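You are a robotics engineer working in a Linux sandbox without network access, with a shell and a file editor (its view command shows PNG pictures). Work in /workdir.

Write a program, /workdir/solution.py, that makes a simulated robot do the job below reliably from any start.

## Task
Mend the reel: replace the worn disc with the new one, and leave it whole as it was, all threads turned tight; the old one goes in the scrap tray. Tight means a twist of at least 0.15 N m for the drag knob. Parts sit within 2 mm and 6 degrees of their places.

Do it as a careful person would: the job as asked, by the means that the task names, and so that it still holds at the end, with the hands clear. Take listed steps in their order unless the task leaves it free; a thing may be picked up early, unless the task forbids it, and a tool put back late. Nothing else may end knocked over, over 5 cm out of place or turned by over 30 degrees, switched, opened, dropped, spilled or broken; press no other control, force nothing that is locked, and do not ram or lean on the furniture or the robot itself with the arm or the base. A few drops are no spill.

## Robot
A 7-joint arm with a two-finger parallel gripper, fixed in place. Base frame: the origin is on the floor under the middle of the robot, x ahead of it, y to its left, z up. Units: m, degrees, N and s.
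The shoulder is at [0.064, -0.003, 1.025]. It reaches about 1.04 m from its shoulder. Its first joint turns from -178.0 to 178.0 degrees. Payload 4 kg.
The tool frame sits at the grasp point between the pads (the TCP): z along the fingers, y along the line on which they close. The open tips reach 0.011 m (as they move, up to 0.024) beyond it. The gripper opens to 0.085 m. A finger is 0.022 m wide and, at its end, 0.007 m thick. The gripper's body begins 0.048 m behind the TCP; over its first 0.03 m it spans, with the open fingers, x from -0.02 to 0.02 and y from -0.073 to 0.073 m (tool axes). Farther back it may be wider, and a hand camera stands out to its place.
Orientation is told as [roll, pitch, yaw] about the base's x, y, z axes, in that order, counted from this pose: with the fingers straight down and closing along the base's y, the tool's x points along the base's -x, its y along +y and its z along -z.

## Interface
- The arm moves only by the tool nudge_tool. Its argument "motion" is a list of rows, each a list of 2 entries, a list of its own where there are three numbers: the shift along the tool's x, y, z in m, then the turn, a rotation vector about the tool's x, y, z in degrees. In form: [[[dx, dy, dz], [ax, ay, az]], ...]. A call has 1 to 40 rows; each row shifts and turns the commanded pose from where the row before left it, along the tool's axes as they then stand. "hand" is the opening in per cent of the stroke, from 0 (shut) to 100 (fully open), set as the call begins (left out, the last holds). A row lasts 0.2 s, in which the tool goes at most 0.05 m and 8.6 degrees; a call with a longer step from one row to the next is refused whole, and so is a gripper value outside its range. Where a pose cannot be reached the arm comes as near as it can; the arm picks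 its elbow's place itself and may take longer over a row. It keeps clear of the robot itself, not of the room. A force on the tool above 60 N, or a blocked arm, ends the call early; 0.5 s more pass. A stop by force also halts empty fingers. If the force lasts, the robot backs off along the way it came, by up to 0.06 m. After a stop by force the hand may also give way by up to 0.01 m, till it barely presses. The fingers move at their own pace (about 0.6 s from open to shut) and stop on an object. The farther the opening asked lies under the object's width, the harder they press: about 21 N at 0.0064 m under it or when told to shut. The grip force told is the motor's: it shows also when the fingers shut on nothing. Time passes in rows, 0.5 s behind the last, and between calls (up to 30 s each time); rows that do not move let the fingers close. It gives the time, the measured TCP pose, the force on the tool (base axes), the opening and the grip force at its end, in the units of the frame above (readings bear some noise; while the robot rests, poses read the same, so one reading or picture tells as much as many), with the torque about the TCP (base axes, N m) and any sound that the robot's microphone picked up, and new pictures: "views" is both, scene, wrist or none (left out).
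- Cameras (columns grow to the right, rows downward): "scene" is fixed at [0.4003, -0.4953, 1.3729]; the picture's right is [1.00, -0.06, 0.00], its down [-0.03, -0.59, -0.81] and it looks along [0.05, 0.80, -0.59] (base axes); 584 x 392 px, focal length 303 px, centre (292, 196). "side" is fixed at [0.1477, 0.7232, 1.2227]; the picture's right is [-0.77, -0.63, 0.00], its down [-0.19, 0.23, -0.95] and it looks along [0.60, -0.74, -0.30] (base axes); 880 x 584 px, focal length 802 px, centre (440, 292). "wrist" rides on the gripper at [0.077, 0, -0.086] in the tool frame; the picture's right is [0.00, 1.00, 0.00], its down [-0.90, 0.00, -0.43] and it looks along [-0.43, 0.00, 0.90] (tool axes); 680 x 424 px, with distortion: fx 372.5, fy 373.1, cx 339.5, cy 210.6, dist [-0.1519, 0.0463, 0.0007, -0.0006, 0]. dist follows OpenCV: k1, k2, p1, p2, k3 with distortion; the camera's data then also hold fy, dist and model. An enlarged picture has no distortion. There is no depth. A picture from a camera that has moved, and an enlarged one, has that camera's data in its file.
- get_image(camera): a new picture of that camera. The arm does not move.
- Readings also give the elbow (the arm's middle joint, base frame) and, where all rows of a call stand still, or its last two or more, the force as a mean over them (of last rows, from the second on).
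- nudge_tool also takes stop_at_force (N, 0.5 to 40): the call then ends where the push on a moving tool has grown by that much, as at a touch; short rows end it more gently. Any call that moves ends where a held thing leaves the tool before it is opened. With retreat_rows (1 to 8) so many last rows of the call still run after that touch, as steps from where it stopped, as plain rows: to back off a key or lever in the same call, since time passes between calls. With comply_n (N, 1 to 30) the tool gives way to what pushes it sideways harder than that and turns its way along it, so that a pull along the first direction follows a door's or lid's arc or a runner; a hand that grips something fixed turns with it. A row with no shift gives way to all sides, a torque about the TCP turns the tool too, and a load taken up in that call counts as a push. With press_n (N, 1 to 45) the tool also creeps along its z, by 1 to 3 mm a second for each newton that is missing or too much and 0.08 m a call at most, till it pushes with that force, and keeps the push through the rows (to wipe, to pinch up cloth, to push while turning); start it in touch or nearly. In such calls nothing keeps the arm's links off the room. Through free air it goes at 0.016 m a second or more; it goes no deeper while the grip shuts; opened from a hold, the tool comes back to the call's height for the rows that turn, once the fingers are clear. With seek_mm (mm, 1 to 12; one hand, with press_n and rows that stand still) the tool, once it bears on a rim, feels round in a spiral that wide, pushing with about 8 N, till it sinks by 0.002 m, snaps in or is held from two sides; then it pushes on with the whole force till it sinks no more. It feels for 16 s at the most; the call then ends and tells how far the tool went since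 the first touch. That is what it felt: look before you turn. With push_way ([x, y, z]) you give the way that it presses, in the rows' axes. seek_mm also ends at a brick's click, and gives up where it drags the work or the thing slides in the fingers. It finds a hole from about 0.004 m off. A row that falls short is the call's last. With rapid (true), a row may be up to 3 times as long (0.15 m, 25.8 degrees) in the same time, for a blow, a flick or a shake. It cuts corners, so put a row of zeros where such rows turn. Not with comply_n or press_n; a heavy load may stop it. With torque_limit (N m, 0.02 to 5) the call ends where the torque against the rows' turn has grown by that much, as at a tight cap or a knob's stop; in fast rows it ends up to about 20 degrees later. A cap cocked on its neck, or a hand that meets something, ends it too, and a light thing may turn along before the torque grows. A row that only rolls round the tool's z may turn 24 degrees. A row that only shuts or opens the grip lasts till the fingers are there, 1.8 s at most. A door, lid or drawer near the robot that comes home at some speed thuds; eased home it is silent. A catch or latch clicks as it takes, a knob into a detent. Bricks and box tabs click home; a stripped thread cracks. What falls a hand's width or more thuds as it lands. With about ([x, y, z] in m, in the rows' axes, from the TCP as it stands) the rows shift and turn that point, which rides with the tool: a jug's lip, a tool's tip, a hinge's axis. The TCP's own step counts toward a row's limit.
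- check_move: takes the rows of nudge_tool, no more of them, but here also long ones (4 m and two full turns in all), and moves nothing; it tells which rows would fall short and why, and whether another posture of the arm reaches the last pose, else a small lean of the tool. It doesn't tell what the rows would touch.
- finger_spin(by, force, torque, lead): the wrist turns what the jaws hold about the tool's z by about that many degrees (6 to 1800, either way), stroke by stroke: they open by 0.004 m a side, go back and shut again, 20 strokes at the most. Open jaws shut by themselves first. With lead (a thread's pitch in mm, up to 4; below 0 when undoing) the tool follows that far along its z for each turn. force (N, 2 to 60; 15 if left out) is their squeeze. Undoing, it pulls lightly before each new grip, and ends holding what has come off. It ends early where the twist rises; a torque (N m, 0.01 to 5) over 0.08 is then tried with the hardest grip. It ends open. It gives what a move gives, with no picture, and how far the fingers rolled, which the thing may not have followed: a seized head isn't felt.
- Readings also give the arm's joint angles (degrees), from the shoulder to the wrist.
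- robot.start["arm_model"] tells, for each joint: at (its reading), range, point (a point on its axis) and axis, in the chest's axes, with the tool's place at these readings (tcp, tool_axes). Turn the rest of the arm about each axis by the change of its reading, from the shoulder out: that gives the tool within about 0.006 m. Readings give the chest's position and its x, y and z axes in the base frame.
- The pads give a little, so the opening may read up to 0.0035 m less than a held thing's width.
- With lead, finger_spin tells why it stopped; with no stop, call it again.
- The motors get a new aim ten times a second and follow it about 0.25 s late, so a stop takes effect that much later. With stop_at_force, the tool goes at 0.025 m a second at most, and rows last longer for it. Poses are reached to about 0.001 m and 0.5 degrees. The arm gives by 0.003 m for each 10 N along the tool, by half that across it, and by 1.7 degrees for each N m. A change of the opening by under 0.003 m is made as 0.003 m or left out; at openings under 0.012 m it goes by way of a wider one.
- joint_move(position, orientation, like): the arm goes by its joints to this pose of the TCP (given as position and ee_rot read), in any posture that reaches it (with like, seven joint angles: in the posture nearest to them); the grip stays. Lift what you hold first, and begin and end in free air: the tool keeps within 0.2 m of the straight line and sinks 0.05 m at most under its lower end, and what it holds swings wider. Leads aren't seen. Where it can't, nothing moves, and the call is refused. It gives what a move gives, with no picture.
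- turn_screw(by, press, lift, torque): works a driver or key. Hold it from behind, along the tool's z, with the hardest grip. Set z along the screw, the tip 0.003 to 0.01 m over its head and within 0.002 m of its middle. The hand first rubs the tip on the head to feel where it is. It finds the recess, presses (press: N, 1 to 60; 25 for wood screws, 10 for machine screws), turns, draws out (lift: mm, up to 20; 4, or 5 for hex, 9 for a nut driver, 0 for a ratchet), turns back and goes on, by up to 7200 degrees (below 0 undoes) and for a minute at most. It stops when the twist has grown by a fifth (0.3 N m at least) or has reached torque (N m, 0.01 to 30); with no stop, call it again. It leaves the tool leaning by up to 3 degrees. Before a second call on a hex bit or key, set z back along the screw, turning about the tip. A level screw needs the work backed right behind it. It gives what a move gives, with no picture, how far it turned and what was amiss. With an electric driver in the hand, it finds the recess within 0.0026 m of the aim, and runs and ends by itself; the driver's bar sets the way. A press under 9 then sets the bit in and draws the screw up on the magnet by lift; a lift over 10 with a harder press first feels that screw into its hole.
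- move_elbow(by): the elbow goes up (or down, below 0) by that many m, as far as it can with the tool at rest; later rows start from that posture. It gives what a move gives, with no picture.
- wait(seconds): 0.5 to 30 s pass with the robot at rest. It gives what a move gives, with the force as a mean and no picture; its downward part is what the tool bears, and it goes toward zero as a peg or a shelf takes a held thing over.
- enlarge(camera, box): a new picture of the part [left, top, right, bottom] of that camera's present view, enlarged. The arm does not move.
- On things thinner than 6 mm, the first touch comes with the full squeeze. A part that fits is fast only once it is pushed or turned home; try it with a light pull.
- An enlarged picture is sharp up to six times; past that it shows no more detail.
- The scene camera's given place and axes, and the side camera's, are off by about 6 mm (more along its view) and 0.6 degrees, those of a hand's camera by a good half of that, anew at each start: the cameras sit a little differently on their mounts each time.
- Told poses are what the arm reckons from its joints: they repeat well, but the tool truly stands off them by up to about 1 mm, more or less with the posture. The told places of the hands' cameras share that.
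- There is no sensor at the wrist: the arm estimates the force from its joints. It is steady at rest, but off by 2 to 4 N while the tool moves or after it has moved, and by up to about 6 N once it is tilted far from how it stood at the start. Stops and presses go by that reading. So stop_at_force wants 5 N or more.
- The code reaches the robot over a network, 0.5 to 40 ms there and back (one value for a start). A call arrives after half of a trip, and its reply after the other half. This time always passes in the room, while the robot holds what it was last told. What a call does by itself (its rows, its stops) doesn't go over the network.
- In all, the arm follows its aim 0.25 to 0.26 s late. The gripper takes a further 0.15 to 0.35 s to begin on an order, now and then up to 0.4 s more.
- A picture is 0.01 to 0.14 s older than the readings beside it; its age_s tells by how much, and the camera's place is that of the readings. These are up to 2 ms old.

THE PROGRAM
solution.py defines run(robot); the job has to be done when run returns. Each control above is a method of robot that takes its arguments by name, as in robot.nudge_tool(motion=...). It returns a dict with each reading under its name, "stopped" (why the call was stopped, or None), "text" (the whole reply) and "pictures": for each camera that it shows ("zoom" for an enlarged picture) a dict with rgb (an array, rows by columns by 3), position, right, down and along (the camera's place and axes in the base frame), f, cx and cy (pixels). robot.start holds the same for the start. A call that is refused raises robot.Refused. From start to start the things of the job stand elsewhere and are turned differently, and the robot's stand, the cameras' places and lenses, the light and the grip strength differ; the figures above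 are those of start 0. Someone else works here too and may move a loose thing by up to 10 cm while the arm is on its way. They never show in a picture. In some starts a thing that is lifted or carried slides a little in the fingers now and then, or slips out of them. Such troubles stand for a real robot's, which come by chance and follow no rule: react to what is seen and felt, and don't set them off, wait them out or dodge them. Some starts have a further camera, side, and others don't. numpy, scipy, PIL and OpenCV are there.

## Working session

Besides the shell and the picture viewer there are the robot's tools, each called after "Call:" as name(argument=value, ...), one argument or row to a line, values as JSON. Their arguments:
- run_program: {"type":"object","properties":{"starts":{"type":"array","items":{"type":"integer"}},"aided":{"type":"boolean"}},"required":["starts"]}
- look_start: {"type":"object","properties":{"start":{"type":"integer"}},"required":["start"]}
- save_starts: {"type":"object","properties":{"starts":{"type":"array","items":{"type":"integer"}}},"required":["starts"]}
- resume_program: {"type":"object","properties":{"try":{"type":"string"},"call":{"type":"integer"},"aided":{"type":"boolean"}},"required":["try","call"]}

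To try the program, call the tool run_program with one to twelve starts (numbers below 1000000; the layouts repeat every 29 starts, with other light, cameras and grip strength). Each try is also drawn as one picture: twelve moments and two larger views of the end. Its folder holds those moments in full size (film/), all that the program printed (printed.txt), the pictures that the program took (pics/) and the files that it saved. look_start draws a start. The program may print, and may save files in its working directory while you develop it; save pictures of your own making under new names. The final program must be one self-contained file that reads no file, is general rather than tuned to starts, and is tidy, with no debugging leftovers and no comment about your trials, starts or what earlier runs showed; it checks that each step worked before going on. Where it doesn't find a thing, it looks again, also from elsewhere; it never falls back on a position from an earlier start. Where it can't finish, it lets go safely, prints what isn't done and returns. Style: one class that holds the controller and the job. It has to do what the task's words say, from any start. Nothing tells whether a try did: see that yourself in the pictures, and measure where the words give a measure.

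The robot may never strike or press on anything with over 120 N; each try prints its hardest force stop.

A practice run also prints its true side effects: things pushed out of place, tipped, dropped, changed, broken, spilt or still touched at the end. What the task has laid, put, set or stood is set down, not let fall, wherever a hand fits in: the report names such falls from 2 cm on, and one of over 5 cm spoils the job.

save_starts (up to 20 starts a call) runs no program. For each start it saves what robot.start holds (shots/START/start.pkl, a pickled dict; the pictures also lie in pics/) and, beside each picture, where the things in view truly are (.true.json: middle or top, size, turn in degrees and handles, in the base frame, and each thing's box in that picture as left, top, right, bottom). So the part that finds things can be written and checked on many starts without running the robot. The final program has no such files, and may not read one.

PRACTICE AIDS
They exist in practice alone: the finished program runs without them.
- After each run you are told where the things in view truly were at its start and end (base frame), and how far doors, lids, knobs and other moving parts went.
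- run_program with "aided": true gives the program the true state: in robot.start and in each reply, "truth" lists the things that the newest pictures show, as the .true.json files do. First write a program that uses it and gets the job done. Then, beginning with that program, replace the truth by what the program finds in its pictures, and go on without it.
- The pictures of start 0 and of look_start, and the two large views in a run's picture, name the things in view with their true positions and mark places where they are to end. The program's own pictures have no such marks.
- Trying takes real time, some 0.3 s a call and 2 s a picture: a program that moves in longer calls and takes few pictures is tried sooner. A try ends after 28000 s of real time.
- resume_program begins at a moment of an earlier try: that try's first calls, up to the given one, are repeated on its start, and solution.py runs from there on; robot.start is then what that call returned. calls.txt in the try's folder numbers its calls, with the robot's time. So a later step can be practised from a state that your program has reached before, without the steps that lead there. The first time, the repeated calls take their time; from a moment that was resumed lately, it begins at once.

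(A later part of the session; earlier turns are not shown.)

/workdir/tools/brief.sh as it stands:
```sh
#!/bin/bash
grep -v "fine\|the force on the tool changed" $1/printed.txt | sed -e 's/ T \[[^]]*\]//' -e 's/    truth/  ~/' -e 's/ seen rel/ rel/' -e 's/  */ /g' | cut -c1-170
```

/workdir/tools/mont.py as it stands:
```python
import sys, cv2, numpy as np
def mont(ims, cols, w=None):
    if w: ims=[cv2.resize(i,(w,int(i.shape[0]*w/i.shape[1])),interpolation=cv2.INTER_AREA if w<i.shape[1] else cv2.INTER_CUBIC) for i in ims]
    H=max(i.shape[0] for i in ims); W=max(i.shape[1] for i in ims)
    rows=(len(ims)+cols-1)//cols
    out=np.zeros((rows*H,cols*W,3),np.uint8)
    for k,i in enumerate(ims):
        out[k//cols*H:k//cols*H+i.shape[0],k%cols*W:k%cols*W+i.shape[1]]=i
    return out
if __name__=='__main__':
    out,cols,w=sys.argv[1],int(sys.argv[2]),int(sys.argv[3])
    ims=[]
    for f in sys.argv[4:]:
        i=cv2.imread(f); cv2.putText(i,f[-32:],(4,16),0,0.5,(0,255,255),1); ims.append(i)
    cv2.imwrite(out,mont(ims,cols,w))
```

```bash
cd /workdir; for i in 4 5 7 8 9 10 11 12 13; do echo == $i; tools/brief.sh runs/009_start$i | grep -A3 "LOST" | cut -c1-120; tools/brief.sh runs/009_start$i | grep "seek\|short by [0-9][0-9]\|short by [2-9]\|out of reach\|^touch" | cut -c1-100;  tools/brief.sh runs/009_start$i | grep -c "^stroke";  done; tools/brief.sh runs/009_start4 | grep "^stroke\|^pull" | cut -c1-140
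```

```text
== 4
touch t 29.6 p [0.71, 0.1002, 0.8757] [-0.2, 0.0, 179.9] F [0.3, -1.8, 0.9] open 0.0 g 11.3 j [8, 57
12
== 5
touch t 29.6 p [0.6602, 0.1994, 0.8759] [0.0, 0.2, 179.9] F [-1.3, 2.2, 0.4] open 0.0 g 15.2 j [17, 
9
== 7
LOST new disc t 274.8 p [0.7102, 0.0991, 0.8835] [-0.2, -0.1, -180.0] F [0.4, -0.7, -0.9] open 0.0103 g 0.1 j [1, 58, -2
 ~ new disc [0.69, 0.064, 0.784] [0.765, 0.804] yaw -20.0 tilt 16 rel [-20.2 -35.1 -99.5]
 ~ new disc [0.69, 0.064, 0.784] [0.765, 0.804] yaw -20.0 tilt 16 rel [-20. -35.4 -99.5]
 ~ new disc [0.69, 0.064, 0.784] [0.765, 0.804] yaw -20.0 tilt 16 rel [-20. -35.4 -99.5]
touch t 29.7 p [0.7098, 0.1003, 0.8756] [-0.1, -0.1, -179.6] F [-0.4, 0.0, -1.3] open 0.0 g 20.0 j [
9
== 8
touch t 29.9 p [0.6603, 0.2012, 0.8759] [-0.3, 0.1, -179.9] F [0.0, -0.6, 0.0] open 0.0 g 27.0 j [18
new disc in, short by 48.6 t 278.6 p [0.6591, 0.1998, 0.8446] [0.0, 0.0, 179.6] F [-0.7, 1.5, -2.4] 
seek t 288.8 p [0.6589, 0.1994, 0.7957] [-0.5, 0.3, 179.4] F [-1.2, 0.3, -1.4] open 0.0213 g 32.0 j 
9
== 9
LOST ratchet plate t 285.3 p [0.371, 0.29, 0.8747] [-0.2, 0.0, 180.0] F [0.4, 0.5, -1.2] open 0.0221 g 0.0 j [16, 34, -3
 ~ ratchet plate [0.371, 0.291, 0.738] [0.73, 0.746] yaw -88.0 tilt 0 rel [ 0. 1. -136.7]
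 ~ ratchet plate [0.371, 0.291, 0.738] [0.73, 0.746] yaw -88.0 tilt 0 rel [ 0. 0.9 -136.7]
 ~ ratchet plate [0.371, 0.291, 0.738] [0.73, 0.746] yaw -88.0 tilt 0 rel [ 0. 0.9 -136.7]
touch t 30.0 p [0.56, 0.1002, 0.8763] [-0.2, -0.3, 179.9] F [-0.5, 0.3, -0.3] open 0.0 g 17.2 j [13,
9
== 10
touch t 29.7 p [0.6597, 0.1493, 0.8757] [0.0, 0.0, -180.0] F [-0.4, -0.9, 1.1] open 0.0 g 33.6 j [14
10
== 11
touch t 28.3 p [0.6094, 0.0498, 0.8758] [-0.3, 0.1, -179.7] F [-0.3, 0.1, 0.9] open 0.0 g 12.5 j [6,
9
== 12
LOST line spool t 325.6 p [0.5881, 0.3399, 0.8823] [0.1, -0.1, -179.9] F [-0.5, -0.9, -2.3] open 0.022 g 0.1 j [24, 53, 
 ~ line spool [0.588, 0.341, 0.756] [0.73, 0.783] yaw -86.0 tilt 0 rel [-1.000e-01 1.100e+00 -1.263e+02]
 ~ line spool [0.588, 0.341, 0.756] [0.73, 0.783] yaw -86.0 tilt 0 rel [-1.000e-01 1.100e+00 -1.263e+02]
 ~ line spool [0.588, 0.341, 0.756] [0.73, 0.783] yaw -86.0 tilt 0 rel [-1.000e-01 1.100e+00 -1.263e+02]
touch t 29.9 p [0.659, 0.1499, 0.8759] [0.2, 0.1, -179.9] F [-0.2, 0.4, -0.9] open 0.0 g 15.8 j [14,
9
== 13
touch t 28.6 p [0.6599, 0.1995, 0.8756] [-0.2, 0.1, -179.9] F [-0.1, 0.0, 0.9] open 0.0 g 14.4 j [18
9
stroke t 41.4 p [0.7103, 0.0988, 0.8608] [-0.1, -0.2, -35.9] F [-0.9, -3.5, -0.6] open 0.0335 g 18.4 j [-6, 64, -47, 47, 42, 82, 117]
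stroke t 52.8 p [0.7103, 0.099, 0.8611] [-0.1, 0.0, -35.8] F [-2.5, -2.5, -0.4] open 0.0335 g 18.6 j [-6, 64, -47, 46, 42, 82, 117]
stroke t 64.0 p [0.7106, 0.099, 0.8634] [-0.1, -0.1, -36.0] F [-1.5, -1.4, -0.3] open 0.034 g 20.2 j [-6, 64, -48, 46, 42, 82, 117]
stroke t 75.9 p [0.7106, 0.0988, 0.8644] [-0.1, -0.1, -36.1] F [-0.9, -4.9, -0.4] open 0.0335 g 17.4 j [-6, 64, -47, 46, 42, 82, 117]
stroke t 88.1 p [0.7104, 0.0988, 0.8654] [-0.1, -0.2, -36.1] F [0.6, -2.8, -2.4] open 0.0335 g 18.3 j [-6, 64, -49, 46, 44, 83, 117]
stroke t 99.5 p [0.7113, 0.0987, 0.8662] [-0.1, -0.3, -35.9] F [-0.6, -4.1, -1.3] open 0.034 g 19.5 j [-6, 64, -48, 46, 43, 82, 117]
stroke t 111.7 p [0.7105, 0.099, 0.8682] [-0.1, -0.3, -36.3] F [-0.9, -4.8, 0.0] open 0.0335 g 18.0 j [-6, 64, -50, 46, 44, 83, 116]
stroke t 124.2 p [0.7108, 0.099, 0.8689] [-0.1, -0.2, -36.1] F [1.9, -3.0, -0.7] open 0.0335 g 17.9 j [-6, 64, -50, 46, 44, 83, 117]
pull t 125.1 p [0.7108, 0.099, 0.8689] [-0.1, -0.2, -36.2] F [3.7, -3.9, -5.8] open 0.0335 g 18.0 j [-6, 64, -50, 46, 44, 83, 117]
stroke t 137.8 p [0.7111, 0.099, 0.8719] [-0.1, -0.2, -36.1] F [0.0, -4.2, 1.0] open 0.034 g 17.5 j [-6, 64, -50, 45, 44, 84, 117]
pull t 138.7 p [0.7108, 0.1005, 0.8737] [0.1, -0.1, -36.2] F [-0.1, -2.7, -0.4] open 0.034 g 18.4 j [-6, 64, -50, 45, 44, 84, 117]
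stroke t 151.3 p [0.7102, 0.0991, 0.8724] [-0.3, 0.1, -36.6] F [-2.2, -1.6, -1.1] open 0.034 g 16.8 j [-6, 64, -50, 45, 44, 84, 116]
pull t 152.2 p [0.7102, 0.0991, 0.8724] [-0.3, 0.2, -36.6] F [-2.6, -2.9, -3.8] open 0.034 g 17.1 j [-6, 65, -50, 45, 44, 84, 116]
stroke t 164.7 p [0.7099, 0.0996, 0.8734] [-0.3, 0.1, -36.4] F [-2.8, -3.6, 0.2] open 0.034 g 16.3 j [-6, 64, -50, 45, 44, 85, 117]
pull t 165.6 p [0.7099, 0.0996, 0.8734] [-0.4, 0.2, -36.3] F [-1.7, -4.3, -4.3] open 0.034 g 16.7 j [-6, 64, -50, 45, 44, 85, 117]
stroke t 178.0 p [0.7108, 0.0992, 0.875] [-0.1, -0.2, -36.0] F [-0.6, -1.8, -0.9] open 0.0335 g 17.9 j [-6, 65, -52, 45, 46, 85, 116]
pull t 178.9 p [0.7104, 0.1009, 0.8773] [0.0, -0.1, -35.9] F [0.0, -1.7, -1.5] open 0.0335 g 17.6 j [-6, 65, -52, 45, 46, 85, 116]
```

```bash
cd /workdir/runs; python3 ../tools/mont.py ../view/a.png 5 390 $(for s in 4 8 11; do for n in new_disc ratchet_plate line_spool drag_collar drag_knob; do ls 009_start$s/d*heldz_$n.png | tail -1; done; done) $(for s in 5 10 13; do for n in new_disc ratchet_plate line_spool drag_collar drag_knob; do ls 009_start$s/d*near_$n.png | tail -1; done; done)
```

```text
(no output)
```

View /workdir/view/a.png

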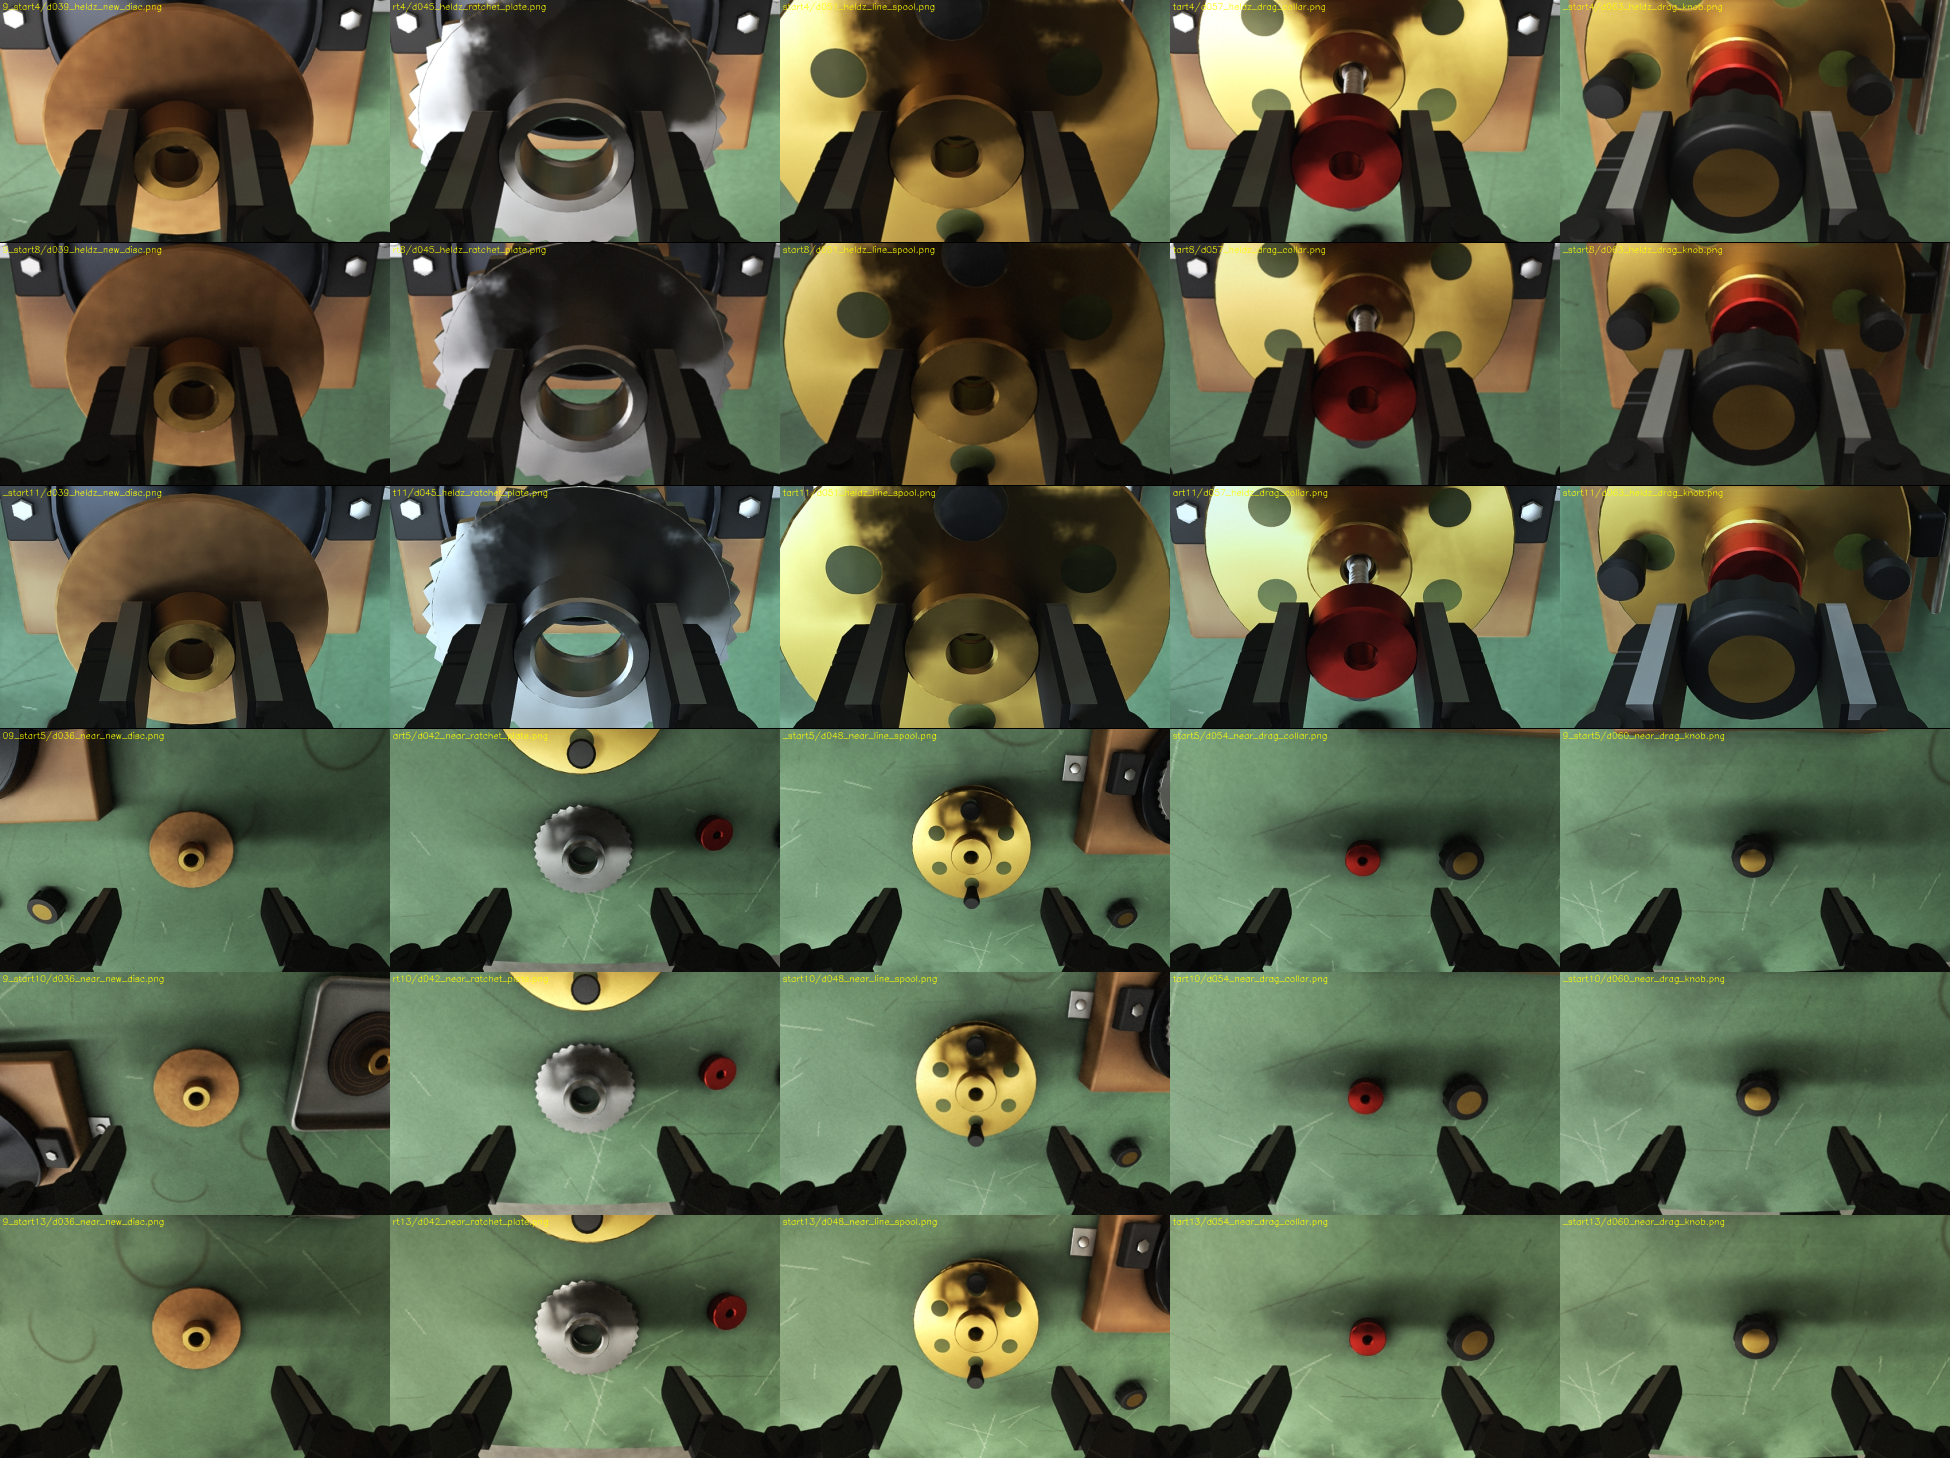

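```bash
cd /workdir; cat > tools/data.py <<'E'
import glob,pickle,cv2,numpy as np
RUNS=sorted(glob.glob('/workdir/runs/008_*')+glob.glob('/workdir/runs/009_*'))
def load(f):
    p=pickle.load(open(f[:-4]+'.pkl','rb')); p['rgb']=cv2.imread(f[:-4]+'.png')[:,:,::-1].copy(); p['file']=f; return p
def pics(run,pat): return [load(f) for f in sorted(glob.glob(f'{run}/d*_{pat}.png'))]
def foot(p,n):
    t=p['truth'][n]; return np.array([*t['centre'][:2],t['foot_top_z'][0]])
E
cat > /tmp/cal.py <<'E'
import sys; sys.path.insert(0,'/workdir/tools')
from data import *
from scipy.spatial.transform import Rotation as Rot
from scipy.optimize import least_squares
def proj(p,m,X):
    A=np.array([p['right'],p['down'],p['along']]).T
    o=p['position']+A@m[:3]; A=A@Rot.from_rotvec(m[3:]).as_matrix()
    c=(X-o)@A; x=c[...,0]/c[...,2]; y=c[...,1]/c[...,2]
    if 'dist' in p:
        k1,k2,p1,p2,k3=p['dist']; r=x*x+y*y; g=1+r*(k1+r*(k2+r*k3))
        x,y=x*g+2*p1*x*y+p2*(r+2*x*x),y*g+p1*(r+2*y*y)+2*p2*x*y
    return np.stack([p['f']*x+p['cx'],p.get('fy',p['f'])*y+p['cy']],-1)
a=np.linspace(0,2*np.pi,60,endpoint=False); ring=np.stack([np.cos(a),np.sin(a),0*a],1)
def samp(I,uv): return cv2.remap(I,uv[...,0].astype(np.float32),uv[...,1].astype(np.float32),cv2.INTER_LINEAR)
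if __name__=='__main__':
  out={}
  for run in RUNS:
    P=pics(run,'cal'); k=foot(P[0],'drag knob')+[0,0,.018]; obs=[]
    for p in P:
        I=cv2.GaussianBlur(np.sqrt(p['rgb'].astype(np.float32)),(0,0),.8); Y=I[...,0]+I[...,1]-1.5*I[...,2]
        u0=proj(p,np.zeros(6),k+.0105*ring); c=u0.mean(0); best=None
        g=np.mgrid[-25:26,-25:26].reshape(2,-1).T[:,None,:]
        s=np.minimum(samp(Y,c+(u0-c)*.85+g)-samp(Y,c+(u0-c)*1.15+g),4).sum(1); u0=u0+g[s.argmax()]; c=u0.mean(0)
        t=np.linspace(.75,1.25,101); pr=samp(Y,c+(u0-c)[:,None]*t[None,:,None]); d=pr[:,:-4]-pr[:,4:]
        obs.append(c+(u0-c)*t[2:-2][d.argmax(1)][:,None])
    def res(x):
        r=[]
        for p,o in zip(P,obs):
            u=proj(p,x[:6],k+x[6:9]*[1,1,0]+x[9]*ring); n=np.roll(u,-1,0)-np.roll(u,1,0); n=n[:,::-1]*[1,-1]; n/=np.linalg.norm(n,axis=1)[:,None]
            r.append(((u-o)*n).sum(1))
        return np.concatenate(r+[x[:3]/.003*1,x[3:6]/.006*1])
    x=least_squares(res,[0]*9+[.0105],loss='soft_l1',f_scale=.5,x_scale=.001).x; r=res(x)[:-6].reshape(len(P),-1)
    print(run[-11:],'t',np.round(x[:3]*1e3,1),'r',np.round(np.degrees(x[3:6]),2),'knob',np.round(x[6:8]*1e3,2),'rad %.2f'%(x[9]*1e3),np.round(np.median(np.abs(r),1),2))
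    out[run]=x
  pickle.dump(out,open('/workdir/tools/cal0.pkl','wb'))
E
python3 /tmp/cal.py
```

```text
/008_start0 t [ 1.3  0.5 -1.9] r [-0.17  0.23 -0.3 ] knob [ 0.43 -1.8 ] rad 10.30 [0.24 0.28 0.24 0.15 0.13 0.28 0.47]
/008_start2 t [ 1.   1.9 -2.2] r [-0.1  -0.02 -0.16] knob [-1.19 -2.02] rad 10.31 [0.31 0.19 0.27 0.24 0.27 0.27 0.24]
/008_start3 t [3.7 0.3 0.1] r [-0.29 -0.19 -0.27] knob [-0.05 -0.42] rad 10.38 [0.25 0.21 0.57 0.41 0.28 0.27 0.57]
009_start10 t [-0.1 -0.8 -3.3] r [-0.76 -0.35 -0.01] knob [ 0.44 -0.12] rad 10.27 [0.2  0.31 0.29 0.19 0.15 0.21 0.25]
009_start11 t [ 0.9 -2.1  1.7] r [-0.49 -0.01  0.15] knob [0.27 0.23] rad 10.09 [0.23 0.54 0.17 0.35 0.35 0.25 0.28]
009_start12 t [-0.4  0.6  1.5] r [-0.3   0.27 -0.25] knob [-0.24  0.49] rad 10.29 [0.33 0.24 0.21 0.33 0.28 0.23 0.28]
009_start13 t [-0.2  3.7  4.7] r [-0.15 -0.35 -0.26] knob [-0.76  0.33] rad 10.14 [0.39 0.27 0.21 0.32 0.24 0.33 0.36]
/009_start4 t [4.5 0.8 1.2] r [0.05 0.08 0.07] knob [-0.32 -0.86] rad 10.23 [0.58 0.2  0.34 0.37 0.27 0.43 0.31]
/009_start5 t [ 1.8 -1.1 -5. ] r [ 0.49  0.29 -0.56] knob [ 0.45 -0.5 ] rad 10.15 [0.37 0.13 0.18 0.25 0.48 0.47 0.24]
/009_start6 t [2.2 4.2 4.9] r [-0.03 -0.22  0.56] knob [ 0.24 -0.09] rad 10.25 [0.41 0.19 0.18 0.31 0.48 0.34 0.7 ]
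/009_start7 t [ 1.5  1.4 -0.6] r [-0.02 -0.14  0.61] knob [ 0.42 -1.54] rad 10.39 [0.54 0.43 0.33 0.27 0.3  0.41 0.29]
/009_start8 t [ 0.3  0.8 -6.5] r [-0.1  -0.03 -0.14] knob [ 0.33 -0.21] rad 10.34 [0.33 0.28 0.22 0.29 0.25 0.27 0.35]
/009_start9 t [-0.4  3.1  5.1] r [ 0.55 -0.53  0.04] knob [-0.24  0.86] rad 10.15 [0.34 0.18 0.32 0.69 1.04 0.93 1.51]
```

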